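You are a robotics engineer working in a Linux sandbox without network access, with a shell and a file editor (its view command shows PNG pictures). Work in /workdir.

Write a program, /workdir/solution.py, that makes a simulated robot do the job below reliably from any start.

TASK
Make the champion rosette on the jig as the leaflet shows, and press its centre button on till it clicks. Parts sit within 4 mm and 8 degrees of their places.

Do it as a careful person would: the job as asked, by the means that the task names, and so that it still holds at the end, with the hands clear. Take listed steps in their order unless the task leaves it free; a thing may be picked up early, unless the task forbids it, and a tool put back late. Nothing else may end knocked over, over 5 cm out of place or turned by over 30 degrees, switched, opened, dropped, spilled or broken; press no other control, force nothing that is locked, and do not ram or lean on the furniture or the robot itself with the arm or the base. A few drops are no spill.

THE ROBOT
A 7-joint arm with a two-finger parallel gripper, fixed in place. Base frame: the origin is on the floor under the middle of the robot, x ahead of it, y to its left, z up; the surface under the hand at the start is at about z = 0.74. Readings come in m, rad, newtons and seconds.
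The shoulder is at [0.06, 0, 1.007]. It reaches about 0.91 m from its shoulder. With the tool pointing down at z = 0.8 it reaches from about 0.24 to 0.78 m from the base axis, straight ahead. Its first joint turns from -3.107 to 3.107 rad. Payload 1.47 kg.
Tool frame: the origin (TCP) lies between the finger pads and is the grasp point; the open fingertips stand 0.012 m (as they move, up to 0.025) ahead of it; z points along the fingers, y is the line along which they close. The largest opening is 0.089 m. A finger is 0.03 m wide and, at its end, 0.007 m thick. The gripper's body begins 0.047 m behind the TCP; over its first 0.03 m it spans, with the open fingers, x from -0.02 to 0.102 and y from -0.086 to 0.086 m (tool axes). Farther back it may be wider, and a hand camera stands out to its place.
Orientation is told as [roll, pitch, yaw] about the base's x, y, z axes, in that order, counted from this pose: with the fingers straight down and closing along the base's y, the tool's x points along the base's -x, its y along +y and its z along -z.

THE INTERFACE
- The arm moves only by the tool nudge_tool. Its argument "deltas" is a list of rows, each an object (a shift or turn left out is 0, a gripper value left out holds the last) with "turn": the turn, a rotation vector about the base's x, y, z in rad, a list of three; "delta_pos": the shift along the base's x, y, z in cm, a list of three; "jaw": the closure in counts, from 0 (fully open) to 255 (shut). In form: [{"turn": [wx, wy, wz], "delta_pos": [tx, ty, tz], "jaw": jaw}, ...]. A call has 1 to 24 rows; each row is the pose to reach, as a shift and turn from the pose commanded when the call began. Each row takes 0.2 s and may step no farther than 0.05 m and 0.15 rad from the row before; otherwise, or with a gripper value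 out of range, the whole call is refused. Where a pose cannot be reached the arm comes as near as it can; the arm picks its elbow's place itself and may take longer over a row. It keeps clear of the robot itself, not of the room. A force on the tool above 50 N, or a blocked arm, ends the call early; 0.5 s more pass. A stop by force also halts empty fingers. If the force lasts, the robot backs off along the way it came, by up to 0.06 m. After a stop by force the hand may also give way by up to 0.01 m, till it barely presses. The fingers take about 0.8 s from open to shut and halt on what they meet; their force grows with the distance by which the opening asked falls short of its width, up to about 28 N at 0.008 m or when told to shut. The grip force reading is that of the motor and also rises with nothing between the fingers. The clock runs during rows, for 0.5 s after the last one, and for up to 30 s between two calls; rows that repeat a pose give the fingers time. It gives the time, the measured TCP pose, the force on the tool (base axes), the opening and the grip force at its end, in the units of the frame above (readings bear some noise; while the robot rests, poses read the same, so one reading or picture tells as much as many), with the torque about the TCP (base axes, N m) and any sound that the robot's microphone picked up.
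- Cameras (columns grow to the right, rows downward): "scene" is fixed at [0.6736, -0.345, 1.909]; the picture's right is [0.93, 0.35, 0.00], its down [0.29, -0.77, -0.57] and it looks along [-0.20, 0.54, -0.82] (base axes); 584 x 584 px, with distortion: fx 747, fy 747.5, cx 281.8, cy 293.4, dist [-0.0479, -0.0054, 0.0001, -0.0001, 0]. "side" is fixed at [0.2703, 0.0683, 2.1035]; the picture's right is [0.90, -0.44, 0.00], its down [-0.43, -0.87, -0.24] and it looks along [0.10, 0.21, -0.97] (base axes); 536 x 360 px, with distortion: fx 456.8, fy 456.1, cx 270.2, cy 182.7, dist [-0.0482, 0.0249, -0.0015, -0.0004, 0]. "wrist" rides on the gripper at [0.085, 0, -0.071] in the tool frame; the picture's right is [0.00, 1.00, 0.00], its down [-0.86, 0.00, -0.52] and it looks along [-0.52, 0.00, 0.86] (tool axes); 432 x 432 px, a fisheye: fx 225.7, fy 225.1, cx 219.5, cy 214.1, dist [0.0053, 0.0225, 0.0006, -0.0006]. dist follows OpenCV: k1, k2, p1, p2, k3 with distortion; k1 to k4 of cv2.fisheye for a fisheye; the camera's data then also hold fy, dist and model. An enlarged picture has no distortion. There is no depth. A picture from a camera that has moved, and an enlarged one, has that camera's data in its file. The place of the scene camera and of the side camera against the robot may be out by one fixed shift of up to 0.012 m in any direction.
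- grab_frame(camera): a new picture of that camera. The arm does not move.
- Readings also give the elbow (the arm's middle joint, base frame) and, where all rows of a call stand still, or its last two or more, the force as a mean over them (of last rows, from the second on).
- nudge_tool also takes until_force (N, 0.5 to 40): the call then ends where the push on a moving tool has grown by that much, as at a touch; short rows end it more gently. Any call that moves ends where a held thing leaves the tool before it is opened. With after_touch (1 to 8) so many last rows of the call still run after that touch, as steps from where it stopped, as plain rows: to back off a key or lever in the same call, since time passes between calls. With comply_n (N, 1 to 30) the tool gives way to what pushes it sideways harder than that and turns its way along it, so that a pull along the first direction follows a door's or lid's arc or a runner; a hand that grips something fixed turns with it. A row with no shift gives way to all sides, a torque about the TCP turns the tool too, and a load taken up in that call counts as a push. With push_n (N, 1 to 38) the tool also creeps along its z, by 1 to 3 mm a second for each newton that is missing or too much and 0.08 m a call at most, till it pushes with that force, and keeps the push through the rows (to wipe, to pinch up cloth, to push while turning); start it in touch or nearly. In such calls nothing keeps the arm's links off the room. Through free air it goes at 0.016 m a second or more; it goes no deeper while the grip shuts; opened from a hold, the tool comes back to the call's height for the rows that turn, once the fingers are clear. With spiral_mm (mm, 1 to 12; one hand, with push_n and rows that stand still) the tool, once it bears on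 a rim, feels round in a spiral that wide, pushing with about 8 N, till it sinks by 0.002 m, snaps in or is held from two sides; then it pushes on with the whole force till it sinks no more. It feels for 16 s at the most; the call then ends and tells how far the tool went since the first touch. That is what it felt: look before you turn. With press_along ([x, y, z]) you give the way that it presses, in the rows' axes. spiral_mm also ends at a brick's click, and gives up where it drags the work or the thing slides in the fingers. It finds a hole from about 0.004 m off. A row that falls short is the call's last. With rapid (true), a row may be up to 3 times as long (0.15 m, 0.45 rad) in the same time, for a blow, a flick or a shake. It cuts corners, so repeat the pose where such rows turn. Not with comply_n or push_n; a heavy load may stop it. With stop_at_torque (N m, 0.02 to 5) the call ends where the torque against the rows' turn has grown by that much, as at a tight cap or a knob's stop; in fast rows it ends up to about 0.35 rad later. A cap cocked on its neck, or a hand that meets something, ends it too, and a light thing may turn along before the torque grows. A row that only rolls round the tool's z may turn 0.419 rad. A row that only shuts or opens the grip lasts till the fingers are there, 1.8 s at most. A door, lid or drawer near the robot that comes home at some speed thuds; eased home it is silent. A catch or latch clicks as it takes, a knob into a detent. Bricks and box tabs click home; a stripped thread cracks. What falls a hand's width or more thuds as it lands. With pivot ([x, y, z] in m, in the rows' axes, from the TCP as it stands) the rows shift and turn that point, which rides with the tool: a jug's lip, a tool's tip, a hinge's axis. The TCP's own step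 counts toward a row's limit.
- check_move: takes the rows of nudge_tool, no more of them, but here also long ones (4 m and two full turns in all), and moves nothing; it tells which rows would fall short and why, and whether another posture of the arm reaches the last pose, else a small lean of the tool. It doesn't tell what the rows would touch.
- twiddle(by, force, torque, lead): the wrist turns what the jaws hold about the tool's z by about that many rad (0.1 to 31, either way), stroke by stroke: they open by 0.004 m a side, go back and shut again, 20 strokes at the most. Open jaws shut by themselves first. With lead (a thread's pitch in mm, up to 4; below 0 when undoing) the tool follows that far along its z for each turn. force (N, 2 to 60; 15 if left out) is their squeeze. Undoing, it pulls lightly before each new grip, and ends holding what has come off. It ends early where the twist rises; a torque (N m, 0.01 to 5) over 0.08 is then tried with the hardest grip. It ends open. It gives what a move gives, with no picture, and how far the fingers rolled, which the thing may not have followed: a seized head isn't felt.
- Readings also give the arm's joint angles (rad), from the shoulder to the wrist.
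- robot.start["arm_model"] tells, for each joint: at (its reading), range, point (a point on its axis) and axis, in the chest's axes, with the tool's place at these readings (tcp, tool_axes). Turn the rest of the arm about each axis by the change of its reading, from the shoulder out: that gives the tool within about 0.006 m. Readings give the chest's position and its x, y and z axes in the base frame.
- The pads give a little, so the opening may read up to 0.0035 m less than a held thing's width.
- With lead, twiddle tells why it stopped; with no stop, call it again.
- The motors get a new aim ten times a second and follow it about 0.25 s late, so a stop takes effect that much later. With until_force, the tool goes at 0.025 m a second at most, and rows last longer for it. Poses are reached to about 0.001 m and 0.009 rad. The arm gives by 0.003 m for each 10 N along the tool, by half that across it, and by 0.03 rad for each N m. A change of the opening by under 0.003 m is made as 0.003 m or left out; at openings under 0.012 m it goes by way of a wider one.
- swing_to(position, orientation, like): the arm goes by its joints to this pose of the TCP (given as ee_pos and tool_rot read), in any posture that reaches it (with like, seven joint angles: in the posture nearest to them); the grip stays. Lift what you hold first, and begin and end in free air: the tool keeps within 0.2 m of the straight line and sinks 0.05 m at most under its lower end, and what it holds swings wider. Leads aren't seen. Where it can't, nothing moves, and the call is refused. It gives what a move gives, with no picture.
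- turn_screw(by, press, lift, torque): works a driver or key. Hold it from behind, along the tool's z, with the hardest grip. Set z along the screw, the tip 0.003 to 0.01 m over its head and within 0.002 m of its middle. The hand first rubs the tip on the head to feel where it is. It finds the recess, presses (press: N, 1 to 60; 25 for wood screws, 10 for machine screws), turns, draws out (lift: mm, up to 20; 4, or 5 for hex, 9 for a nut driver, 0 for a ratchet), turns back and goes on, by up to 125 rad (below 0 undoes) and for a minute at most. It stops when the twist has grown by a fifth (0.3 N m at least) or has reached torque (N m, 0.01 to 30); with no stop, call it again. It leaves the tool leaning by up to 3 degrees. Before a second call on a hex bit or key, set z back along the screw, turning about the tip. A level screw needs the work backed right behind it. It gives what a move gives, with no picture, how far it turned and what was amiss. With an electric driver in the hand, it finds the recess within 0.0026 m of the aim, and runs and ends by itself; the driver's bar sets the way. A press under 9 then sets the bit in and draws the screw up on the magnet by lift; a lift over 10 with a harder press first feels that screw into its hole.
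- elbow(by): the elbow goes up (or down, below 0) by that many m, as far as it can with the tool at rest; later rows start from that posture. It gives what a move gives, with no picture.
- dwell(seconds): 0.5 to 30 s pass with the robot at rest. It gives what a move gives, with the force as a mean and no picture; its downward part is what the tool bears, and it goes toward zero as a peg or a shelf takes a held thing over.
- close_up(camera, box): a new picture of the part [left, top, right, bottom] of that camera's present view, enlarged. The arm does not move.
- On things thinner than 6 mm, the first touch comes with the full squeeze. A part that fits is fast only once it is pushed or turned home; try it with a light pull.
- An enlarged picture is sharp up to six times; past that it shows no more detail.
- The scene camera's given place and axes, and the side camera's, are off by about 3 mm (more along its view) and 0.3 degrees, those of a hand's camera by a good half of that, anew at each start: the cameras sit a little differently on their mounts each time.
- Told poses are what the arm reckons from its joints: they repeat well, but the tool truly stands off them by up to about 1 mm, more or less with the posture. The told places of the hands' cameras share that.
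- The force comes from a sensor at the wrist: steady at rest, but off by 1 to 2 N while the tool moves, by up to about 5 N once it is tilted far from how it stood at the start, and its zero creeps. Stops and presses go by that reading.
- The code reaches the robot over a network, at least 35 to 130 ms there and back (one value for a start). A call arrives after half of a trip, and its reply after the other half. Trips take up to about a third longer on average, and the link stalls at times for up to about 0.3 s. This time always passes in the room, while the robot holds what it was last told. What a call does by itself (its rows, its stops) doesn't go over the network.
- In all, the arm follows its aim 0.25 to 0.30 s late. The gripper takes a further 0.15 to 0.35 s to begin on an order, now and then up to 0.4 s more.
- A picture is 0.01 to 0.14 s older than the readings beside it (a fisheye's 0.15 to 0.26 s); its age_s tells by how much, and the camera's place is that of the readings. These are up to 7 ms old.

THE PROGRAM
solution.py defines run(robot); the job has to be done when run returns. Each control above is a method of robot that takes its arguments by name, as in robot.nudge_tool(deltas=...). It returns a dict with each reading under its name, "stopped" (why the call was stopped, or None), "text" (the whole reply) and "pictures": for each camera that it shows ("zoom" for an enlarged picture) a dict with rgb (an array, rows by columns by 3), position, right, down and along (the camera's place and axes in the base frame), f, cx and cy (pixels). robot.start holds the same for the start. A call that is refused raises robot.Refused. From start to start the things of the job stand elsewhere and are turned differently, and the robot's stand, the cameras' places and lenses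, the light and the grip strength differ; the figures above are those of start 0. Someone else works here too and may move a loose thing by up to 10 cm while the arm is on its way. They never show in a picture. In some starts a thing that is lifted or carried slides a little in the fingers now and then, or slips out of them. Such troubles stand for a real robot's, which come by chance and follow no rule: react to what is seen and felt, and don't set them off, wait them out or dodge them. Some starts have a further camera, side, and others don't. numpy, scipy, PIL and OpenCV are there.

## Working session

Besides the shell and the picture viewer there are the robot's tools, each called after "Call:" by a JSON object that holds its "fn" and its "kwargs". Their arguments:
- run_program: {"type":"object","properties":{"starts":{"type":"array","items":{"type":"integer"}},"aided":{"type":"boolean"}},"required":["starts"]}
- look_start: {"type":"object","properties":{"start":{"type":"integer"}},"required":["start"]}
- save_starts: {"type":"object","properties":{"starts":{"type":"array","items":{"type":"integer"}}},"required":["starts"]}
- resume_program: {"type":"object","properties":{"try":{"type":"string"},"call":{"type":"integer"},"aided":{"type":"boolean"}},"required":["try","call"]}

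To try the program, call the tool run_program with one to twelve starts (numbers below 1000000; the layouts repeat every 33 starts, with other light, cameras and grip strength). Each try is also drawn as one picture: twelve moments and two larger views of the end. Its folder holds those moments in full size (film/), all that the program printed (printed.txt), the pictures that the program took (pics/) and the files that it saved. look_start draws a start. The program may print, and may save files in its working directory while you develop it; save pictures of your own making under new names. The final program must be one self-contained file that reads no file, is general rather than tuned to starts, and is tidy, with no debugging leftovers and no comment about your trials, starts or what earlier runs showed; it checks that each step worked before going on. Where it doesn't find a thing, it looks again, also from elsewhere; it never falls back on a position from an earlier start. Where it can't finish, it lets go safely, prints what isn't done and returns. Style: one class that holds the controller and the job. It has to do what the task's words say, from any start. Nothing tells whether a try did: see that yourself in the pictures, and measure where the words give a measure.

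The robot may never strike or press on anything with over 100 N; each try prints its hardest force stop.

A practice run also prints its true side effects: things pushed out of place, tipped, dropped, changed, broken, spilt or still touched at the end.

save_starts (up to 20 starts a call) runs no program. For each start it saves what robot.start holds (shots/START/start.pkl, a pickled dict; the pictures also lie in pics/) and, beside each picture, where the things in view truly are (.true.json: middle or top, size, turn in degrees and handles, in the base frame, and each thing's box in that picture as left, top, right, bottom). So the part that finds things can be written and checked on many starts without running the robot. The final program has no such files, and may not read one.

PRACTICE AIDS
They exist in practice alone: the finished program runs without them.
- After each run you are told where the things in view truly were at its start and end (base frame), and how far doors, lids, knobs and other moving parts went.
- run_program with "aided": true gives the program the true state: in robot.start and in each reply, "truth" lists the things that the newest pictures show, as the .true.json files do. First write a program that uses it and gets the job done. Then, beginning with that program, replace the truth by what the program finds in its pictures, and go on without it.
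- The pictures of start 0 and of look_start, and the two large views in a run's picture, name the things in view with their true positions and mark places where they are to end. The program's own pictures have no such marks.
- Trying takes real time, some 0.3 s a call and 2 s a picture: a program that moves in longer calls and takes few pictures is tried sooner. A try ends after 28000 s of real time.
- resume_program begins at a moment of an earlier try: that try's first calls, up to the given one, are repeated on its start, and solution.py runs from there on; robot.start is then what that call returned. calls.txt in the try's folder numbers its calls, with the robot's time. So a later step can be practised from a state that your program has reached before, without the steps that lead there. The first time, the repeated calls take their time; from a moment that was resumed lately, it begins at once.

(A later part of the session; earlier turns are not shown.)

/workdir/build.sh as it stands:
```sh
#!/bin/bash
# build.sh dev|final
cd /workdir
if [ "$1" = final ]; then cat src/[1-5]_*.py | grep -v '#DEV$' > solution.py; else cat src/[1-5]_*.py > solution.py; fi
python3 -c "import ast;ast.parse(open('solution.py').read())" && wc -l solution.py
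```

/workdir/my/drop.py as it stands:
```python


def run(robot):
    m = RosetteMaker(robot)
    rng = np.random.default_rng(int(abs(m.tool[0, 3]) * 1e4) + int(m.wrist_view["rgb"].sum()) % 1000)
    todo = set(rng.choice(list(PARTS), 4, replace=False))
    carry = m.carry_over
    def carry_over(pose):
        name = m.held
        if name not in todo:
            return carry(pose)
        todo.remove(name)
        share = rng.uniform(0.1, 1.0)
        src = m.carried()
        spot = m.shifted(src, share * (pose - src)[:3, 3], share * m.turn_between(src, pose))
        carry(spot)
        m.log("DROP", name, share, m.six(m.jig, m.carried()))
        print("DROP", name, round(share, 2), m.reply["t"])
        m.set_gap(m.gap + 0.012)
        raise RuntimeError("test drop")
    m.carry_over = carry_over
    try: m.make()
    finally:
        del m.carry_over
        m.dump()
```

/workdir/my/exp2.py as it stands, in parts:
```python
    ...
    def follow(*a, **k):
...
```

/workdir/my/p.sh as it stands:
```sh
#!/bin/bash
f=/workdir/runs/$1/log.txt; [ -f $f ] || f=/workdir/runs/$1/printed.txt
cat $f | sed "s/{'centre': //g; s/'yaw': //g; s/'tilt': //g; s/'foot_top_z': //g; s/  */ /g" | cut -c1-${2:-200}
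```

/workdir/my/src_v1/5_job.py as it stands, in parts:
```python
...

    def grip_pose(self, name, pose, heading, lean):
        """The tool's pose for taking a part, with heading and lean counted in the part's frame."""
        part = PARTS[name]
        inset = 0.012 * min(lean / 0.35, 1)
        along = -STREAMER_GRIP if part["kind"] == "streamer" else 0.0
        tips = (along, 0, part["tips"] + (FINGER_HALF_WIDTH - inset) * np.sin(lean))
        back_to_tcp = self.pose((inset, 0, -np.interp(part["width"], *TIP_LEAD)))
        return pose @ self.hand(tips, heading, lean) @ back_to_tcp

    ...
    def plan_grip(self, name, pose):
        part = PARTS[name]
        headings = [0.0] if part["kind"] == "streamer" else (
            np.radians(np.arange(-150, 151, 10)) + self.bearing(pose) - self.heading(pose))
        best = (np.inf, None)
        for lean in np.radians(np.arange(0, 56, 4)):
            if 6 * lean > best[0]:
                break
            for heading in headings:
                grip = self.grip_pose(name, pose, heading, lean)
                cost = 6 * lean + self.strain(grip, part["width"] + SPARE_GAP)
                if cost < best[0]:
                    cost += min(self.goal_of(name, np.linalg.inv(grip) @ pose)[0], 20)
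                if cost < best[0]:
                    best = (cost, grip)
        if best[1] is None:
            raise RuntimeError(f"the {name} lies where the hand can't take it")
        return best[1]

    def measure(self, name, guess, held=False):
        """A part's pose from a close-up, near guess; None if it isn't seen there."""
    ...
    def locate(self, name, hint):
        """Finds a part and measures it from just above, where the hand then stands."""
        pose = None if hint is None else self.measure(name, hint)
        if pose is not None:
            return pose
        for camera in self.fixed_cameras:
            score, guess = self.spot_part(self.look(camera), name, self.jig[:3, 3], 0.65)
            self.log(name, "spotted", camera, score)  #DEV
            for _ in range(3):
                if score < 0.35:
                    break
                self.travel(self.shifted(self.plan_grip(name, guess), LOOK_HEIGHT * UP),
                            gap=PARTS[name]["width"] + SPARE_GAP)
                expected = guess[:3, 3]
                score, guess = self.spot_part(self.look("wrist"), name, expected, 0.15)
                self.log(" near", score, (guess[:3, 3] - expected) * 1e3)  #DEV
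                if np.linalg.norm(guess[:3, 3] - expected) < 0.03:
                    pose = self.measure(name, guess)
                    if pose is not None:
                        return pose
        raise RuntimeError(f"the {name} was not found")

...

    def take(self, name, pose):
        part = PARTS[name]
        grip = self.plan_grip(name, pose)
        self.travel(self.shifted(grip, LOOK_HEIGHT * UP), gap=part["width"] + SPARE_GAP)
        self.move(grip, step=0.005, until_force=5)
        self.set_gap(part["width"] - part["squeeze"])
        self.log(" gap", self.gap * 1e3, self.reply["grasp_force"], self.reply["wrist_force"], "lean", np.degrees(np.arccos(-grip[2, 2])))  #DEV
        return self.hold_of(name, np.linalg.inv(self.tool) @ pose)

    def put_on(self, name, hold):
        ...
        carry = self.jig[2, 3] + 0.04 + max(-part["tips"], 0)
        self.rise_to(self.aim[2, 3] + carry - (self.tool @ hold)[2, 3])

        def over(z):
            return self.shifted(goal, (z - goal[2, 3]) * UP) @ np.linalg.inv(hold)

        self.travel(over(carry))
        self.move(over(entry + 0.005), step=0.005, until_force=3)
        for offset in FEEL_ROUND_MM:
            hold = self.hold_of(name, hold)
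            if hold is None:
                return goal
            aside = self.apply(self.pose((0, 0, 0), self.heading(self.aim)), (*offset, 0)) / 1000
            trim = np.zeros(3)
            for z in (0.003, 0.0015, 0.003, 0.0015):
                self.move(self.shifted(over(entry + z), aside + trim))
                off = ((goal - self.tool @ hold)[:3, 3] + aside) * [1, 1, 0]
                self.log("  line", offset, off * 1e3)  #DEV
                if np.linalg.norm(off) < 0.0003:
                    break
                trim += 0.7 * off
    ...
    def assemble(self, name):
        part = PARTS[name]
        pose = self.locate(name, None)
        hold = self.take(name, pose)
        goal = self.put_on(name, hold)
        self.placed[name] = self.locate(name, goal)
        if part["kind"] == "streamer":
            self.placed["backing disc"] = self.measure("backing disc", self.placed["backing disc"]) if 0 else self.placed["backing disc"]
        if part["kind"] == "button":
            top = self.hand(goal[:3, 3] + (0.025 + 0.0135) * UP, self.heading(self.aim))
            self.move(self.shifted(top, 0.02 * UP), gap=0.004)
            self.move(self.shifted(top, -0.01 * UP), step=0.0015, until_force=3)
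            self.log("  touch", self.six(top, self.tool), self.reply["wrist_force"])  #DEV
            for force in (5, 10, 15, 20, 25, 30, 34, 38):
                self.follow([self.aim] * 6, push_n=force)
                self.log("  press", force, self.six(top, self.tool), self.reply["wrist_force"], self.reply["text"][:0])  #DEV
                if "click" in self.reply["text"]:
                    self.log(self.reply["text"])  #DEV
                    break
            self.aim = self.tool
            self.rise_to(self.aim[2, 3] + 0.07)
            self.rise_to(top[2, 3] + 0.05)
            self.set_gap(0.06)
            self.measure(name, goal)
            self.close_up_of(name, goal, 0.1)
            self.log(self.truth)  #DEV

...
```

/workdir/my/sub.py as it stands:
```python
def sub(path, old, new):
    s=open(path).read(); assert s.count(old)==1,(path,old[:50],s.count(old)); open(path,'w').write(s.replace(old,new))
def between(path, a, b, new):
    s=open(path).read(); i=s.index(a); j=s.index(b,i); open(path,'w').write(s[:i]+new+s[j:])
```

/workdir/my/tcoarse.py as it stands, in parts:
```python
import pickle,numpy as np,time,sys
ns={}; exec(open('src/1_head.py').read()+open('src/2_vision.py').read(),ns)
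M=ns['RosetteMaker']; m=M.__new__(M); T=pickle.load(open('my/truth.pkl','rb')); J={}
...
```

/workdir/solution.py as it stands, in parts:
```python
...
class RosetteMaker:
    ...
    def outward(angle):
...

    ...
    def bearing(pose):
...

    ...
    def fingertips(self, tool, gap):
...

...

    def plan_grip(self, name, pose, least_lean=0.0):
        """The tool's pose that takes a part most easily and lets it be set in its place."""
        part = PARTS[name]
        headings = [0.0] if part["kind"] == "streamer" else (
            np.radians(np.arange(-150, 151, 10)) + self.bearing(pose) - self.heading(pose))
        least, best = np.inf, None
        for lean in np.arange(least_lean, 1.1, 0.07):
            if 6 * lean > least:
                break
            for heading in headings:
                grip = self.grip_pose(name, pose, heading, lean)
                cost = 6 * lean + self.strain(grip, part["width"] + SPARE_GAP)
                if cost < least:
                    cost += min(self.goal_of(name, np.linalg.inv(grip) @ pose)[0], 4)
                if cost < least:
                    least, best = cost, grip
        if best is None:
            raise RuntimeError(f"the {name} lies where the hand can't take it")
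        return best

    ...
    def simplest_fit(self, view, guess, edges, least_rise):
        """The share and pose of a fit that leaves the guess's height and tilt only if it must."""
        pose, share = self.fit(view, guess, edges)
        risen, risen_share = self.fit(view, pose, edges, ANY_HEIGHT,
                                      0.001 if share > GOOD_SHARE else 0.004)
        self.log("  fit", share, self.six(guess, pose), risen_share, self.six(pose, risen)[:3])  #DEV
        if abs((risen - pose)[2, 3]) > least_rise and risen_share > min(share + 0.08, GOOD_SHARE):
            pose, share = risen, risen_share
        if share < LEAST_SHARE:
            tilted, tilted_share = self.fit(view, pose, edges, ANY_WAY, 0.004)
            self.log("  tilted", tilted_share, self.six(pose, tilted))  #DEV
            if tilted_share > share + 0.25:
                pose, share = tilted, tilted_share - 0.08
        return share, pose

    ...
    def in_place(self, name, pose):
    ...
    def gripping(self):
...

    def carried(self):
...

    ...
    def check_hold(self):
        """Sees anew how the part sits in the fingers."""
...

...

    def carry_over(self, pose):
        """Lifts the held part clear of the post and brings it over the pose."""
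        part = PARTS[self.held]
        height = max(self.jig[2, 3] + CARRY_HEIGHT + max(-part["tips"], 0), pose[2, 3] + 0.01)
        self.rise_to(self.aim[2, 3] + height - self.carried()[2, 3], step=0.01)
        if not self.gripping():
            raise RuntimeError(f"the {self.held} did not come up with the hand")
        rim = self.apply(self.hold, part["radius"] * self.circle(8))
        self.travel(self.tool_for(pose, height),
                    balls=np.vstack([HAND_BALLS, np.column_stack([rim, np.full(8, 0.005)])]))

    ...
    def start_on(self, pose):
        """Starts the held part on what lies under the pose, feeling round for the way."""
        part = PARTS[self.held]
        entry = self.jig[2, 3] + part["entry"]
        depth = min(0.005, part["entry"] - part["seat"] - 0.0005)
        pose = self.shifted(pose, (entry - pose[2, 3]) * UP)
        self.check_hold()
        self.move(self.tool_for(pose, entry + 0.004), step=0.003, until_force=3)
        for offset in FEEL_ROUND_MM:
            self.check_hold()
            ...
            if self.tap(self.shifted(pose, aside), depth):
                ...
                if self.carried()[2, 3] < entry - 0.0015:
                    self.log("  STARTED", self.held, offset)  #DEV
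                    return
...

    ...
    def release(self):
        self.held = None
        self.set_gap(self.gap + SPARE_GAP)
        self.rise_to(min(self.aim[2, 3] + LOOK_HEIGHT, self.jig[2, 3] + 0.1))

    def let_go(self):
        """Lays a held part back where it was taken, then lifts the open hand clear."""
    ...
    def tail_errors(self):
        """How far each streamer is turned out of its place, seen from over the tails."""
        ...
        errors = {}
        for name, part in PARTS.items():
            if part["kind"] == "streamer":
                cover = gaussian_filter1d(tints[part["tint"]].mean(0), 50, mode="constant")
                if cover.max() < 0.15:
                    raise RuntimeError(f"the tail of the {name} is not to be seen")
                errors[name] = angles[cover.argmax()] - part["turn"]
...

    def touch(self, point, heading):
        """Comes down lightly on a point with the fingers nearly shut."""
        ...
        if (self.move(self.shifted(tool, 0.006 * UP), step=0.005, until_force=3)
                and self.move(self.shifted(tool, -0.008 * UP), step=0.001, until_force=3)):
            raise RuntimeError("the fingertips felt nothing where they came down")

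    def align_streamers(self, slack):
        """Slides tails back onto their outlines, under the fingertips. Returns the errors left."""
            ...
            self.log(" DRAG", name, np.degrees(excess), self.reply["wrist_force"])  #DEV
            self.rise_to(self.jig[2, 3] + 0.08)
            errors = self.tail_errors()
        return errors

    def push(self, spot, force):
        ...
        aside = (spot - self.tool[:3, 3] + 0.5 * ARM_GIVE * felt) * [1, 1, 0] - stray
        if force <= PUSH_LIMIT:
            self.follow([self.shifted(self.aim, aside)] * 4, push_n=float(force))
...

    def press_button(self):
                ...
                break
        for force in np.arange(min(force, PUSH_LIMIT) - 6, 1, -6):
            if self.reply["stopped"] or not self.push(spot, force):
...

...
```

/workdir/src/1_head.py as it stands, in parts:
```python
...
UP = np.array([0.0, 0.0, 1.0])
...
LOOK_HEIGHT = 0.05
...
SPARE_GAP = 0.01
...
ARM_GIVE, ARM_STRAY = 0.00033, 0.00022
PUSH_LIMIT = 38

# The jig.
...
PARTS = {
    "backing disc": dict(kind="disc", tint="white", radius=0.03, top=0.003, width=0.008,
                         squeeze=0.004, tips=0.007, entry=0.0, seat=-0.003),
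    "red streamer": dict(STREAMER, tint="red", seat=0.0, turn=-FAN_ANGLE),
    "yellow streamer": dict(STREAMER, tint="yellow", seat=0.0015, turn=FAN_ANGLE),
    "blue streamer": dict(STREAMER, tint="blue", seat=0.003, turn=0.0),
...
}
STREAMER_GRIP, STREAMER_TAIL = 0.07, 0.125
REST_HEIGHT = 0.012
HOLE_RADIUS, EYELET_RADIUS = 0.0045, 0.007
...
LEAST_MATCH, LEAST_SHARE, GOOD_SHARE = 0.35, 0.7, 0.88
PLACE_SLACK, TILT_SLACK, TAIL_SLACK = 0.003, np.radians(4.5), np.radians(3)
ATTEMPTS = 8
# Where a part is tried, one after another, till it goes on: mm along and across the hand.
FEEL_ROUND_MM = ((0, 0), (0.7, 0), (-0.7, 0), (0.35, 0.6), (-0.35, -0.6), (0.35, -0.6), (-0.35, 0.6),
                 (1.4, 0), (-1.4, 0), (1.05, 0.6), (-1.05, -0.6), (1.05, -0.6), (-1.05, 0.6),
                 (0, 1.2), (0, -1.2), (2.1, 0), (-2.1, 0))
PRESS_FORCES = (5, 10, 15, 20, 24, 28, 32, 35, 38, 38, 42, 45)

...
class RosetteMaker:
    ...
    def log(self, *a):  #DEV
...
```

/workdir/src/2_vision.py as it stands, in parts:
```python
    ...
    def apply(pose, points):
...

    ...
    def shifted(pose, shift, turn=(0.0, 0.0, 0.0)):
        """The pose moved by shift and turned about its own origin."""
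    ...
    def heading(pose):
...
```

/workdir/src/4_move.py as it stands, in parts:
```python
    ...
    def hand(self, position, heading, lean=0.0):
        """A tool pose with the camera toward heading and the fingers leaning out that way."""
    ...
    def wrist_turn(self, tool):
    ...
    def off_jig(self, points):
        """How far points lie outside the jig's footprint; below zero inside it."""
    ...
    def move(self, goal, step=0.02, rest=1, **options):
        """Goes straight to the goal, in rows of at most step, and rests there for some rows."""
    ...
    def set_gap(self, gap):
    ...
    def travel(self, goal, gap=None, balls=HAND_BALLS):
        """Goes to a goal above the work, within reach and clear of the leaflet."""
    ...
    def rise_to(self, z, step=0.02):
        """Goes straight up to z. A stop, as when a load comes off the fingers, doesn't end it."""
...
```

Call:
{"fn": "resume_program", "kwargs": {"try": "014_start109", "call": 230}}

```text
start 109: the program ran to its end; ended at 373 s after 47 calls; force stops 0; side effects: none; picture: runs/015_start109/film.png
truly, at the start (base frame, m): backing disc middle [0.392, 0.656, 0.755], turned 23.0 degrees; red streamer middle [0.216, 0.647, 0.753], turned -59.0 degrees; yellow streamer middle [0.187, 0.694, 0.753], turned -59.0 degrees; blue streamer middle [0.244, 0.6, 0.753], turned -59.0 degrees; blue frill middle [0.646, 0.355, 0.749], turned 70.0 degrees; red frill middle [0.558, 0.227, 0.748], turned 131.0 degrees; yellow frill middle [0.595, 0.104, 0.746], turned -146.0 degrees; centre button middle [0.786, 0.215, 0.747], turned 160.0 degrees; streamer rest middle [0.211, 0.644, 0.746], turned -59.0 degrees
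truly, at the end (base frame, m): backing disc middle [0.467, 0.466, 0.768], turned -4.0 degrees; red streamer middle [0.404, 0.436, 0.757], turned -64.0 degrees; yellow streamer middle [0.438, 0.404, 0.758], turned -24.0 degrees; blue streamer middle [0.419, 0.417, 0.759], turned -45.0 degrees; blue frill middle [0.467, 0.467, 0.769], turned 84.0 degrees; red frill middle [0.467, 0.467, 0.771], turned 153.0 degrees; yellow frill middle [0.467, 0.467, 0.773], turned -112.0 degrees; centre button middle [0.467, 0.466, 0.779], turned -45.0 degrees; streamer rest middle [0.211, 0.644, 0.746], turned -59.0 degrees; rosette leaflet middle [0.622, 0.685, 0.873], turned -39.0 degrees
 None [0.86 0.82 0.  ]
[323.6]   press 16 [-0.1 -0.4 -1.9] [-1.3, -0.4, 15.2] None [0.74 0.9  0.  ]
[325.0]   press 10 [-0.2 -0.4 -1.7] [0.1, 0.3, 9.5] None [0.64 1.2  0.  ]
[326.4]   press 4 [ 0.1 -0.2 -1.8] [-0.6, 0.1, 3.9] None [1.01 1.36 0.  ]
[327.5] EXTRA {'stopped': 'stopped in row 3: the held thing left the tool; the commanded pose is now the measured one'}
[330.9]   measure centre button  
[330.9]   fit 1.0 [-0.1  -0.22 -0.11 -0.   -0.01 -0.  ] 1.0 [-0.77 -0.07 -1.28]
[330.9]  PLACE centre button [ 0.4   0.49 -0.14  0.   -0.01 -0.  ]
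[333.2]  TAIL red streamer 0.672 0.9
[333.2]  TAIL yellow streamer 0.812 0.4
[333.2]  TAIL blue streamer 0.634 0.3
[333.2] AGAIN
[342.0]   press 5 [-0.2  0.3 -0.3] [0.5, 0.7, 4.4] None [-0.76 -0.76  0.  ]
[343.4]   press 10 [ 0.   0.2 -0.5] [-0.8, -0.5, 9.6] None [-0.52 -1.12  0.  ]
[344.9]   press 15 [-0.5  0.3 -0.6] [-0.7, -0.4, 15.6] None [-0.91 -1.18  0.  ]
[346.3]   press 20 [-0.4  0.4 -0.7] [-1.5, -0.6, 19.2] None [-0.25 -1.1   0.  ]
[347.7]   press 24 [-0.4  0.4 -0.8] [-2.2, -1.1, 24.8] None [-0.54 -1.3   0.  ]
[349.1]   press 28 [-0.5  0.3 -0.9] [-1.5, -0.7, 28.3] None [-0.42 -1.11  0.  ]
[350.6]   press 32 [-0.4  0.4 -0.9] [-2.7, -1.4, 32.4] None [-0.28 -1.03  0.  ]
[352.0]   press 35 [-0.5  0.2 -1. ] [-1.7, -0.4, 34.4] None [-0.42 -1.06  0.  ]
[353.4]   press 38 [-0.5  0.2 -1. ] [-3.2, -0.6, 38.7] None [-0.3  -0.86  0.  ]
[354.9]   press 38 [-0.5  0.2 -1. ] [-2.9, -0.6, 38.6] None [ 0.07 -0.18  0.  ]
[356.1]   press 42 [-0.6  0.  -1. ] [-2.2, 1.1, 39.4] None [-0.47 -0.86  0.  ]
[357.3]   press 45 [-0.7 -0.2 -1. ] [-2.2, 1.8, 40.2] None [-0.57 -0.75  0.  ]
[358.7]   press 32 [-0.6 -0.1 -0.9] [-2.1, 1.9, 31.6] None [1.52 1.86 0.  ]
[360.1]   press 26 [-0.5 -0.1 -0.8] [-1.9, 2.4, 26.3] None [1.06 1.34 0.  ]
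[361.5]   press 20 [-0.5 -0.2 -0.7] [-1.5, 3.4, 19.8] None [1.09 1.54 0.  ]
[363.0]   press 14 [-0.4  0.  -0.6] [-1.0, 2.6, 13.8] None [1.09 1.72 0.  ]
[364.4]   press 8 [-0.2  0.1 -0.3] [-1.7, 2.3, 7.4] None [1.07 1.39 0.  ]
[365.8]   press 2 [ 0.6 -0.1 -0.1] [-1.3, 1.7, 3.1] None [0.7  1.18 0.  ]
[366.9] EXTRA {'stopped': 'stopped in row 3: the held thing left the tool; the commanded pose is now the measured one'}
[370.1]   measure centre button  
[370.1]   fit 1.0 [-0.18 -1.34 -0.1  -0.   -0.01 -0.  ] 1.0 [-0.65 -0.04 -1.06]
[370.1]  PLACE centre button [ 0.32 -0.63 -0.13  0.   -0.01  1.  ]
[372.5]  TAIL red streamer 0.661 0.8
[372.5]  TAIL yellow streamer 0.812 0.5
[372.5]  TAIL blue streamer 0.655 0.3
```

```bash
cd /workdir && my/p.sh $(ls runs | tail -1) 170 | head -24
```

```text
[313.6] press 5 [ 0.2 0. -0.3] [-0.2, 1.0, 3.9] None [-0.65 -0.7 0. ]
[315.0] press 10 [ 0.1 0. -0.7] [-1.0, -1.5, 10.7] None [-1.11 -0.85 0. ]
[316.4] press 15 [-0.1 -0.1 -0.8] [-0.8, -1.1, 14.3] None [-0.89 -0.96 0. ]
[317.9] press 20 [-0.2 -0.2 -1. ] [-0.7, -0.9, 19.1] None [-0.85 -1.03 0. ]
[319.3] press 24 [-0.5 -0.2 -1.2] [-1.4, -1.8, 24.3] None [-0.62 -0.76 0. ]
[320.8] EXTRA {'heard': 'snap'}
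[320.8] press 28 [-0.5 -0.4 -2.2] [-2.8, -3.2, 27.7] None [-0.26 -0.71 0. ]
[322.2] press 22 [-0.2 -0.3 -2.1] [-2.3, -2.8, 22.4] None [0.86 0.82 0. ]
[323.6] press 16 [-0.1 -0.4 -1.9] [-1.3, -0.4, 15.2] None [0.74 0.9 0. ]
[325.0] press 10 [-0.2 -0.4 -1.7] [0.1, 0.3, 9.5] None [0.64 1.2 0. ]
[326.4] press 4 [ 0.1 -0.2 -1.8] [-0.6, 0.1, 3.9] None [1.01 1.36 0. ]
[327.5] EXTRA {'stopped': 'stopped in row 3: the held thing left the tool; the commanded pose is now the measured one'}
[330.9] measure centre button 
[330.9] fit 1.0 [-0.1 -0.22 -0.11 -0. -0.01 -0. ] 1.0 [-0.77 -0.07 -1.28]
[330.9] PLACE centre button [ 0.4 0.49 -0.14 0. -0.01 -0. ]
[333.2] TAIL red streamer 0.672 0.9
[333.2] TAIL yellow streamer 0.812 0.4
[333.2] TAIL blue streamer 0.634 0.3
[333.2] AGAIN
[342.0] press 5 [-0.2 0.3 -0.3] [0.5, 0.7, 4.4] None [-0.76 -0.76 0. ]
[343.4] press 10 [ 0. 0.2 -0.5] [-0.8, -0.5, 9.6] None [-0.52 -1.12 0. ]
[344.9] press 15 [-0.5 0.3 -0.6] [-0.7, -0.4, 15.6] None [-0.91 -1.18 0. ]
[346.3] press 20 [-0.4 0.4 -0.7] [-1.5, -0.6, 19.2] None [-0.25 -1.1 0. ]
[347.7] press 24 [-0.4 0.4 -0.8] [-2.2, -1.1, 24.8] None [-0.54 -1.3 0. ]
```

```bash
cd /workdir && cat runs/014_*/log.txt | grep "take gap 2[4-7]" | awk '{print $4, $5}' | sort -k2 -n | tr '\n' ';'; python3 - <<'E'
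import sys; sys.path.insert(0,'my')
from sub import *
J='src/5_job.py'; H='src/1_head.py'
between(J,'        if force <= PUSH_LIMIT:','        self.log("  press"','''        self.follow([self.shifted(self.aim, aside)] * 4, push_n=force)
''')
sub(J,'np.arange(min(force, PUSH_LIMIT) - 6, 1, -6)','range(force - 6, 1, -6)')
sub(H,'PUSH_LIMIT = 38\n','')
sub(H,', 38, 38, 42, 45)',', 38, 38)')
between(H,'# Where a part is tried','PRESS_FORCES','''# Where a part is tried, nearest first, till it goes on: along and across the hand.
FEEL_ROUND = sorted(((0.0007 * (i + j % 2 / 2), 0.0006 * j, 0.0) for i in range(-3, 4)
                     for j in range(-3, 4)), key=lambda p: np.hypot(p[0], 1.2 * p[1]))[:27]
''')
sub(J,'for offset in FEEL_ROUND_MM:','for offset in FEEL_ROUND:')
sub(J,'self.heading(self.aim)), (*offset, 0)) / 1000','self.heading(self.aim)), offset)')
sub(J,'self.log("  STARTED", self.held, offset)','self.log("  STARTED", self.held, FEEL_ROUND.index(offset))')
sub(J,'''            if tilted_share > share + 0.25:
                pose, share = tilted, tilted_share - 0.08''','''            if tilted_share > max(share + 0.25, GOOD_SHARE):
                pose, share = tilted, tilted_share - 0.1''')
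sub(J,'self.set_gap(self.gap + SPARE_GAP)','self.set_gap(self.gap + 2 * SPARE_GAP)')
# grips along the streamer
sub(H,'STREAMER_GRIP, STREAMER_TAIL = 0.07, 0.125','''STREAMER_MIDDLE, STREAMER_TAIL = 0.07, 0.125
# How far ahead of its middle a streamer is gripped, after so many grips that missed.
STREAMER_GRIPS = (0.0, 0.0, 0.06, -0.03, 0.03, -0.055)''')
sub(J,'along = -STREAMER_GRIP if','along = ahead - STREAMER_MIDDLE if')
sub(J,'def grip_pose(self, name, pose, heading, lean):','def grip_pose(self, name, pose, heading, lean, ahead):')
sub(J,'def plan_grip(self, name, pose, least_lean=0.0):','def plan_grip(self, name, pose, least_lean=0.0, ahead=0.0):')
sub(J,'grip = self.grip_pose(name, pose, heading, lean)','grip = self.grip_pose(name, pose, heading, lean, ahead)')
between(J,'    def take(self','    def carry_over(self','''    def reach_down(self, grip, gap):
        """Comes down to a grip with the fingers open. Returns how far short a touch stopped it."""
        self.rise_to(grip[2, 3] + LOOK_HEIGHT - 0.02)
        self.travel(self.shifted(grip, LOOK_HEIGHT * UP), gap)
        if self.move(self.shifted(grip, 0.011 * UP), step=0.005, rest=0, until_force=4):
            self.move(grip, step=0.001, until_force=2)
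        return (self.tool - grip)[2, 3]

    def take(self, name, pose):
        """Grips a part. A streamer that lies flat is caught with the corners of the fingertips."""
        part = PARTS[name]
        ahead = STREAMER_GRIPS[self.misses % len(STREAMER_GRIPS)]
        self.misses += 1
        streamer = part["kind"] == "streamer"
        middle = self.apply(pose, (-STREAMER_MIDDLE, 0, 0))
        ground = self.jig[2, 3] if self.off_jig(middle) < 0.03 else self.table_z
        short = np.inf
        if not streamer or middle[2] > ground + 0.006:
            short = self.reach_down(self.plan_grip(name, pose, 0.0, ahead), part["width"] + SPARE_GAP)
        if streamer and short > 0.004:
            grip = self.plan_grip(name, pose @ self.pose((0, 0, -part["tips"])), 0.35, ahead)
            short = self.reach_down(self.shifted(grip, -0.006 * UP), part["width"] + 0.006)
            self.log(" flat")  #DEV
        if short > 0.009:
            raise RuntimeError(f"the fingers met something above the {name}")
        self.set_gap(part["width"] - part["squeeze"])
        self.log(" take gap", self.gap * 1e3, self.reply["grasp_force"], self.reply["wrist_force"], "lean", np.degrees(np.arccos(-self.tool[2, 2])), "turn", np.degrees(self.wrist_turn(self.tool)), "short", short * 1e3, "ahead", ahead)  #DEV
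        self.held, self.hold, self.source = name, np.linalg.inv(self.tool) @ pose, pose
        self.check_hold()

''')
E
grep -n "def assemble" -A22 src/5_job.py
```

```text
24.1 0.0;24.1 0.0;24.1 0.1;24.1 0.1;24.1 0.1;24.1 0.1;24.1 0.1;25.2 1.5;25.1 1.6;25.3 2.1;25.3 2.4;25.0 2.5;25.1 2.5;24.8 2.6;24.7 2.7;25.3 2.7;25.3 2.7;25.2 2.8;24.7 2.9;24.8 2.9;25.1 2.9;25.1 2.9;25.2 2.9;25.2 2.9;25.2 2.9;24.7 3.0;24.8 3.0;25.1 3.0;25.2 3.0;25.2 3.1;25.2 3.1;25.5 3.1;25.2 3.2;25.2 3.2;25.2 3.3;25.2 3.3;25.2 3.3;25.3 3.3;25.2 3.4;25.2 3.6;24.8 3.7;25.2 3.8;395:    def assemble(self, name):
396-        """Brings one part to its place, beginning again wherever a step fails.
397-
398-        Returns how often the part was handled.
399-        """
400-        pose = self.locate(name, None)
401-        for attempt in range(1, ATTEMPTS + 1):
402-            try:
403-                self.take(name, pose)
404-                last_seen = self.put_on()
405-            except RuntimeError as setback:
406-                print(f"Trying the {name} again: {setback}.")
407-                self.log("SETBACK", name, setback)  #DEV
408-                last_seen = self.carried() if self.held and not self.gripping() else pose
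409-                self.let_go()
410-            pose = self.locate(name, last_seen)
411-            if self.in_place(name, pose) or self.clicked:
412-                self.placed[name] = pose
413-                return attempt
414-        raise RuntimeError(f"the {name} could not be brought to its place")
415-
416-    def tail_errors(self):
417-        """How far each streamer is turned out of its place, seen from over the tails."""
```

```bash
cd /workdir && python3 - <<'E'
import sys; sys.path.insert(0,'my')
from sub import *
J='src/5_job.py'; H='src/1_head.py'
between(H,'# How far ahead of its middle','REST_HEIGHT','''# How far ahead of its middle a streamer is gripped, attempt by attempt.
STREAMER_GRIPS = (0.0, 0.0, 0.0, 0.028, -0.028, 0.0, 0.05, 0.0, 0.028, 0.0)
''')
sub(H,'ATTEMPTS = 8','ATTEMPTS = len(STREAMER_GRIPS)')
sub(J,'''        ahead = STREAMER_GRIPS[self.misses % len(STREAMER_GRIPS)]
        self.misses += 1
''','')
sub(J,'def take(self, name, pose):','def take(self, name, pose, ahead):')
between(J,'    def assemble(self','    def tail_errors(self','''    def way_clear(self, pose):
        """The shift that frees a streamer that leans on something or lies hard by the jig."""
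        if abs(pose[2, 1]) > 0.25:
            return -0.03 * np.sign(pose[2, 1]) * self.outward(self.heading(pose) + np.pi / 2)
        middle = self.apply(pose, (-STREAMER_MIDDLE, 0, 0))
        if middle[2] < self.jig[2, 3] - 0.003 and self.off_jig(middle) < 0.036:
            shifts = [0.025 * way * self.jig[:3, axis] for axis in (0, 1) for way in (-1, 1)]
            return max(shifts, key=lambda shift: self.off_jig(middle + shift))
        return None

    def slide_clear(self, pose, shift):
        """Draws a streamer aside under the fingertips."""
        self.touch(self.apply(pose, (-STREAMER_MIDDLE, 0, 0)) + 0.2 * shift, self.heading(pose))
        self.move(self.shifted(self.aim, shift), step=0.0015, push_n=3)
        self.log(" SLID", shift * 1e3, self.reply["wrist_force"])  #DEV
        self.rise_to(self.jig[2, 3] + 0.07)
        self.set_gap(0.05)
        return self.pose((*(pose[:2, 3] + shift[:2]), self.table_z), self.heading(pose))

    def check_stack(self):
        """Measures the uppermost placed part anew, in case it has been pushed."""
        for name in list(self.placed)[-1:]:
            self.travel(self.hand(self.apply(self.jig, (-0.01, 0, 0.09)), self.bearing(self.jig)), 0.05)
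            pose = self.measure(name, self.placed[name])
            if pose is not None and self.in_place(name, pose):
                self.placed[name] = pose

    def assemble(self, name):
        """Brings one part to its place, beginning again wherever a step fails."""
        pose = self.locate(name, None)
        for attempt in range(ATTEMPTS):
            shift = self.way_clear(pose) if PARTS[name]["kind"] == "streamer" else None
            try:
                if shift is None:
                    self.take(name, pose, STREAMER_GRIPS[attempt])
                    last_seen = self.put_on()
                else:
                    last_seen = self.slide_clear(pose, shift)
            except RuntimeError as setback:
                print(f"Trying the {name} again: {setback}.")
                self.log("SETBACK", name, setback)  #DEV
                last_seen = self.carried() if self.held and not self.gripping() else pose
                self.let_go()
            pose = self.locate(name, last_seen)
            if self.in_place(name, pose) or self.clicked:
                self.placed[name] = pose
                return
            self.check_stack()
        raise RuntimeError(f"the {name} could not be brought to its place")

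''')
sub(J,'''            self.rise_to(self.jig[2, 3] + 0.08)
            errors =''','''            self.rise_to(self.jig[2, 3] + 0.08)
            self.check_stack()
            errors =''')
between(J,'        for name, part in PARTS.items():\n            handled','        for _ in range(3):\n            if not self.clicked','''        for name, part in PARTS.items():
            self.assemble(name)
            if name == "blue streamer" or part["kind"] == "frill":
                self.align_streamers(0.4 * TAIL_SLACK)
''')
sub(J,'and self.move(self.shifted(tool, -0.008 * UP), step=0.001','and self.move(self.shifted(tool, -0.012 * UP), step=0.001')
E
sed -e 's/todo = set(rng.choice(list(PARTS), 4, replace=False))/todo = {n for n in PARTS if "streamer" in n}\n    for n in list(PARTS)[4:7]: PARTS.pop(n)\n    def build():\n        m.survey(); m.calibrate()\n        for n in list(PARTS)[:4]: m.assemble(n)\n        print(np.degrees(list(m.align_streamers(0.4 * TAIL_SLACK).values())).round(1))\n        return []\n    m.build = build/; s/del m.carry_over/del m.carry_over, m.build/' my/drop.py > my/drop_s.py; ./build.sh dev; sed -i '/print_exc/d; s/print(f"Trying the {name} again: {setback}.")/print(name[0], str(setback)[-22:], end="; ")/' solution.py; cat my/drop_s.py >> solution.py
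```

```text
1264 solution.py
```

Call:
{"fn": "run_program", "kwargs": {"starts": [4,16,20,27,116,122,7,14], "aided": true}}

```text
start 4: the program ran to its end; ended at 362 s after 238 calls; force stops 0; side effects: none; picture: runs/016_start4/film.png
truly, at the start (base frame, m): backing disc middle [0.081, 0.382, 0.755], turned 49.0 degrees; red streamer middle [0.136, 0.552, 0.753], turned -22.0 degrees; yellow streamer middle [0.085, 0.572, 0.753], turned -22.0 degrees; blue streamer middle [0.187, 0.532, 0.753], turned -22.0 degrees; blue frill middle [0.499, 0.302, 0.749], turned -51.0 degrees; red frill middle [0.348, 0.17, 0.748], turned -174.0 degrees; yellow frill middle [0.532, 0.097, 0.746], turned -83.0 degrees; centre button middle [0.626, 0.261, 0.747], turned -51.0 degrees; streamer rest middle [0.134, 0.547, 0.746], turned -22.0 degrees
truly, at the end (base frame, m): backing disc middle [0.361, 0.431, 0.768], turned 7.0 degrees; red streamer middle [0.298, 0.403, 0.757], turned -66.0 degrees; yellow streamer middle [0.125, 0.524, 0.754], turned -29.0 degrees; blue streamer middle [0.165, 0.54, 0.753], turned -20.0 degrees; blue frill middle [0.499, 0.302, 0.749], turned -51.0 degrees; red frill middle [0.348, 0.17, 0.748], turned -174.0 degrees; yellow frill middle [0.532, 0.097, 0.746], turned -83.0 degrees; centre button middle [0.626, 0.261, 0.747], turned -51.0 degrees; rosette leaflet middle [0.582, 0.581, 0.873], turned -32.0 degrees; streamer rest middle [0.113, 0.554, 0.746], turned -22.0 degrees
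DROP red streamer 0.83 90.2
r test drop; r  is not in the fingers; DROP yellow streamer 0.28 137.6
y test drop; y  come up with the hand; y  is not in the fingers; y  is not in the fingers; y  is not in the fingers; y  come up with the hand; y  is not in the fingers; y  is not in the fingers; y  is not in the fingers; y  is not in the fingers; Not done: the yellow streamer could not be brought to its place; the yellow streamer is not on; the blue streamer is not on; the centre button is not on; the centre button is not pressed home.

start 16: the program ran to its end; ended at 421 s after 297 calls; force stops 0; side effects: none; picture: runs/016_start16/film.png
truly, at the start (base frame, m): backing disc middle [0.839, 0.24, 0.755], turned 35.0 degrees; red streamer middle [0.6, 0.311, 0.753], turned -103.0 degrees; yellow streamer middle [0.613, 0.364, 0.753], turned -103.0 degrees; blue streamer middle [0.587, 0.257, 0.753], turned -103.0 degrees; blue frill middle [0.669, -0.21, 0.749], turned -82.0 degrees; red frill middle [0.509, -0.155, 0.748], turned -43.0 degrees; yellow frill middle [0.528, -0.295, 0.746], turned -51.0 degrees; centre button middle [0.643, -0.391, 0.747], turned -126.0 degrees; streamer rest middle [0.594, 0.312, 0.746], turned -103.0 degrees
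truly, at the end (base frame, m): backing disc middle [0.71, 0.05, 0.768], turned 17.0 degrees; red streamer middle [0.644, 0.073, 0.757], turned -109.0 degrees; yellow streamer middle [0.644, 0.027, 0.758], turned -70.0 degrees; blue streamer middle [0.64, 0.052, 0.759], turned -91.0 degrees; blue frill middle [0.669, -0.21, 0.749], turned -82.0 degrees; red frill middle [0.509, -0.155, 0.748], turned -43.0 degrees; yellow frill middle [0.528, -0.295, 0.746], turned -51.0 degrees; centre button middle [0.643, -0.391, 0.747], turned -126.0 degrees; streamer rest middle [0.595, 0.305, 0.746], turned -103.0 degrees
DROP red streamer 0.73 90.5
r test drop; DROP yellow streamer 0.96 141.7
y test drop; DROP blue streamer 0.26 192.3
b test drop; b  is not in the fingers; b  is not in the fingers; b bove the blue streamer; b  come up with the hand; [ 1.1 -0.7 -1.6]
The rosette is finished.

start 20: the program ran to its end; ended at 306 s after 210 calls; force stops 0; side effects: none; picture: runs/016_start20/film.png
truly, at the start (base frame, m): backing disc middle [0.247, 0.292, 0.755], turned -178.0 degrees; red streamer middle [0.151, 0.528, 0.753], turned -57.0 degrees; yellow streamer middle [0.121, 0.574, 0.753], turned -57.0 degrees; blue streamer middle [0.181, 0.481, 0.753], turned -57.0 degrees; blue frill middle [0.609, 0.308, 0.749], turned -111.0 degrees; red frill middle [0.393, 0.157, 0.748], turned -121.0 degrees; yellow frill middle [0.559, 0.123, 0.746], turned 78.0 degrees; centre button middle [0.706, 0.068, 0.747], turned -58.0 degrees
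truly, at the end (base frame, m): backing disc middle [0.431, 0.431, 0.768], turned 170.0 degrees; red streamer middle [0.368, 0.402, 0.757], turned -65.0 degrees; yellow streamer middle [0.402, 0.369, 0.758], turned -25.0 degrees; blue streamer middle [0.381, 0.383, 0.759], turned -45.0 degrees; blue frill middle [0.609, 0.308, 0.749], turned -111.0 degrees; red frill middle [0.393, 0.157, 0.748], turned -121.0 degrees; yellow frill middle [0.559, 0.123, 0.746], turned 78.0 degrees; centre button middle [0.706, 0.068, 0.747], turned -58.0 degrees; rosette leaflet middle [0.552, 0.658, 0.873], turned -48.0 degrees; streamer rest middle [0.146, 0.525, 0.746], turned -57.0 degrees
DROP red streamer 0.64 87.7
r test drop; DROP yellow streamer 0.91 218.8
y test drop; DROP blue streamer 0.78 268.4
b test drop; [ 0.5  0.1 -0.2]
The rosette is finished.

start 27: the program ran to its end; ended at 464 s after 320 calls; force stops 0; side effects: none; picture: runs/016_start27/film.png
truly, at the start (base frame, m): backing disc middle [0.359, 0.619, 0.755], turned 19.0 degrees; red streamer middle [0.249, 0.468, 0.753], turned -61.0 degrees; yellow streamer middle [0.222, 0.517, 0.753], turned -61.0 degrees; blue streamer middle [0.275, 0.42, 0.753], turned -61.0 degrees; blue frill middle [0.67, 0.278, 0.749], turned 146.0 degrees; red frill middle [0.549, 0.106, 0.748], turned 82.0 degrees; yellow frill middle [0.77, 0.161, 0.746], turned 172.0 degrees; centre button middle [0.667, 0.031, 0.747], turned 38.0 degrees; streamer rest middle [0.244, 0.465, 0.746], turned -61.0 degrees
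truly, at the end (base frame, m): backing disc middle [0.538, 0.396, 0.768], turned 0.0 degrees; red streamer middle [0.472, 0.375, 0.757], turned -73.0 degrees; yellow streamer middle [0.505, 0.336, 0.758], turned -29.0 degrees; blue streamer middle [0.473, 0.345, 0.758], turned -31.0 degrees; blue frill middle [0.67, 0.278, 0.749], turned 146.0 degrees; red frill middle [0.549, 0.106, 0.748], turned 82.0 degrees; yellow frill middle [0.77, 0.161, 0.746], turned 172.0 degrees; centre button middle [0.667, 0.031, 0.747], turned 38.0 degrees; streamer rest middle [0.234, 0.475, 0.746], turned -61.0 degrees; rosette leaflet middle [0.761, 0.519, 0.873], turned -33.0 degrees
b s now the measured one; DROP red streamer 0.4 107.2
r test drop; r  is not in the fingers; r above the red streamer; DROP yellow streamer 0.29 193.9
y test drop; y e placed as it is held; y  is not in the fingers; DROP blue streamer 0.77 308.5
b test drop; b  come up with the hand; b  come up with the hand; b  come up with the hand; b s now the measured one; b  come up with the hand; b  come up with the hand; b  is not in the fingers; b  is not in the fingers; b  is not in the fingers; Not done: the blue streamer could not be brought to its place; the blue streamer is not on; the centre button is not on; the centre button is not pressed home.

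start 116: the program ran to its end; ended at 253 s after 159 calls; force stops 0; side effects: none; picture: runs/016_start116/film.png
truly, at the start (base frame, m): backing disc middle [0.251, 0.641, 0.755], turned -23.0 degrees; red streamer middle [0.049, 0.539, 0.753], turned -74.0 degrees; yellow streamer middle [0.034, 0.592, 0.753], turned -74.0 degrees; blue streamer middle [0.064, 0.486, 0.753], turned -74.0 degrees; blue frill middle [0.459, 0.367, 0.749], turned 130.0 degrees; red frill middle [0.342, 0.21, 0.748], turned -65.0 degrees; yellow frill middle [0.576, 0.213, 0.746], turned 3.0 degrees; centre button middle [0.517, 0.135, 0.747], turned -55.0 degrees; streamer rest middle [0.043, 0.538, 0.746], turned -74.0 degrees
truly, at the end (base frame, m): backing disc middle [0.325, 0.466, 0.768], turned -22.0 degrees; red streamer middle [0.262, 0.437, 0.757], turned -65.0 degrees; yellow streamer middle [0.153, 0.497, 0.749], turned -39.0 degrees; blue streamer middle [0.069, 0.487, 0.753], turned -71.0 degrees; blue frill middle [0.459, 0.367, 0.749], turned 130.0 degrees; red frill middle [0.342, 0.21, 0.748], turned -65.0 degrees; yellow frill middle [0.576, 0.213, 0.746], turned 3.0 degrees; centre button middle [0.517, 0.135, 0.747], turned -55.0 degrees; rosette leaflet middle [0.439, 0.731, 0.873], turned -56.0 degrees; streamer rest middle [0.041, 0.54, 0.746], turned -74.0 degrees
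DROP red streamer 0.89 89.2
r test drop; DROP yellow streamer 0.44 139.1
y test drop; y  is not in the fingers; Not done: the yellow streamer was not found lying right side up and within reach; the yellow streamer is not on; the blue streamer is not on; the centre button is not on; the centre button is not pressed home.

start 122: the program ran to its end; ended at 414 s after 285 calls; force stops 0; side effects: none; picture: runs/016_start122/film.png
truly, at the start (base frame, m): backing disc middle [0.301, 0.233, 0.755], turned -33.0 degrees; red streamer middle [0.186, 0.469, 0.753], turned -25.0 degrees; yellow streamer middle [0.136, 0.493, 0.753], turned -25.0 degrees; blue streamer middle [0.235, 0.446, 0.753], turned -25.0 degrees; blue frill middle [0.575, 0.208, 0.749], turned -135.0 degrees; red frill middle [0.616, 0.047, 0.748], turned -63.0 degrees; yellow frill middle [0.797, 0.21, 0.746], turned -31.0 degrees; centre button middle [0.727, 0.08, 0.747], turned -139.0 degrees; streamer rest middle [0.183, 0.464, 0.746], turned -25.0 degrees; rosette leaflet middle [0.632, 0.563, 0.873], turned -35.0 degrees
truly, at the end (base frame, m): backing disc middle [0.502, 0.36, 0.768], turned -34.0 degrees; red streamer middle [0.438, 0.331, 0.757], turned -65.0 degrees; yellow streamer middle [0.473, 0.297, 0.758], turned -25.0 degrees; blue streamer middle [0.454, 0.311, 0.759], turned -44.0 degrees; blue frill middle [0.575, 0.208, 0.749], turned -135.0 degrees; red frill middle [0.616, 0.047, 0.748], turned -63.0 degrees; yellow frill middle [0.797, 0.21, 0.746], turned -31.0 degrees; centre button middle [0.727, 0.08, 0.747], turned -139.0 degrees; rosette leaflet middle [0.632, 0.563, 0.873], turned -35.0 degrees; streamer rest middle [0.185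, 0.466, 0.746], turned -26.0 degrees
DROP red streamer 0.21 87.9
r test drop; r s now the measured one; r above the red streamer; r  is not in the fingers; r above the red streamer; DROP yellow streamer 0.96 211.3
y test drop; DROP blue streamer 0.58 263.9
b test drop; b  come up with the hand; b s now the measured one; [-0.4 -0.2  0.7]
The rosette is finished.

start 7: the program ran to its end; ended at 249 s after 165 calls; force stops 0; side effects: none; picture: runs/016_start7/film.png
truly, at the start (base frame, m): backing disc middle [0.07, 0.737, 0.755], turned -66.0 degrees; red streamer middle [0.19, 0.606, 0.753], turned -56.0 degrees; yellow streamer middle [0.159, 0.652, 0.753], turned -56.0 degrees; blue streamer middle [0.22, 0.56, 0.753], turned -56.0 degrees; blue frill middle [0.626, 0.422, 0.749], turned -153.0 degrees; red frill middle [0.723, 0.246, 0.748], turned 43.0 degrees; yellow frill middle [0.526, 0.315, 0.746], turned 66.0 degrees; centre button middle [0.446, 0.2, 0.747], turned 38.0 degrees; streamer rest middle [0.185, 0.603, 0.746], turned -56.0 degrees
truly, at the end (base frame, m): backing disc middle [0.431, 0.502, 0.768], turned -111.0 degrees; red streamer middle [0.278, 0.556, 0.741], turned -53.0 degrees; yellow streamer middle [0.141, 0.662, 0.753], turned -51.0 degrees; blue streamer middle [0.21, 0.576, 0.753], turned -51.0 degrees; blue frill middle [0.626, 0.422, 0.749], turned -153.0 degrees; red frill middle [0.723, 0.246, 0.748], turned 43.0 degrees; yellow frill middle [0.526, 0.315, 0.746], turned 66.0 degrees; centre button middle [0.446, 0.2, 0.747], turned 38.0 degrees; streamer rest middle [0.17, 0.616, 0.746], turned -51.0 degrees
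DROP red streamer 0.6 90.7
r test drop; r  is not in the fingers; r  is not in the fingers; r above the red streamer; r  come up with the hand; r  is not in the fingers; r  come up with the hand; r  is not in the fingers; Not done: the red streamer could not be brought to its place; the red streamer is not on; the yellow streamer is not on; the blue streamer is not on; the centre button is not on; the centre button is not pressed home.

start 14: the program ran to its end; ended at 275 s after 173 calls; force stops 0; side effects: none; picture: runs/016_start14/film.png
truly, at the start (base frame, m): backing disc middle [0.414, 0.559, 0.755], turned 144.0 degrees; red streamer middle [0.192, 0.497, 0.753], turned -29.0 degrees; yellow streamer middle [0.144, 0.523, 0.753], turned -29.0 degrees; blue streamer middle [0.241, 0.471, 0.753], turned -29.0 degrees; blue frill middle [0.646, 0.293, 0.749], turned 7.0 degrees; red frill middle [0.501, 0.122, 0.748], turned 138.0 degrees; yellow frill middle [0.635, 0.092, 0.746], turned -45.0 degrees; centre button middle [0.726, 0.196, 0.747], turned 149.0 degrees; streamer rest middle [0.19, 0.492, 0.746], turned -29.0 degrees
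truly, at the end (base frame, m): backing disc middle [0.467, 0.396, 0.768], turned 131.0 degrees; red streamer middle [0.31, 0.416, 0.748], turned -36.0 degrees; yellow streamer middle [0.144, 0.523, 0.753], turned -29.0 degrees; blue streamer middle [0.241, 0.471, 0.753], turned -29.0 degrees; blue frill middle [0.646, 0.293, 0.749], turned 7.0 degrees; red frill middle [0.501, 0.122, 0.748], turned 138.0 degrees; yellow frill middle [0.635, 0.092, 0.746], turned -45.0 degrees; centre button middle [0.726, 0.196, 0.747], turned 149.0 degrees; streamer rest middle [0.19, 0.492, 0.746], turned -29.0 degrees; rosette leaflet middle [0.713, 0.549, 0.873], turned -47.0 degrees
DROP red streamer 0.66 90.6
r test drop; r  come up with the hand; r s now the measured one; Not done: the red streamer could not be brought to its place; the red streamer is not on; the yellow streamer is not on; the blue streamer is not on; the centre button is not on; the centre button is not pressed home.
```

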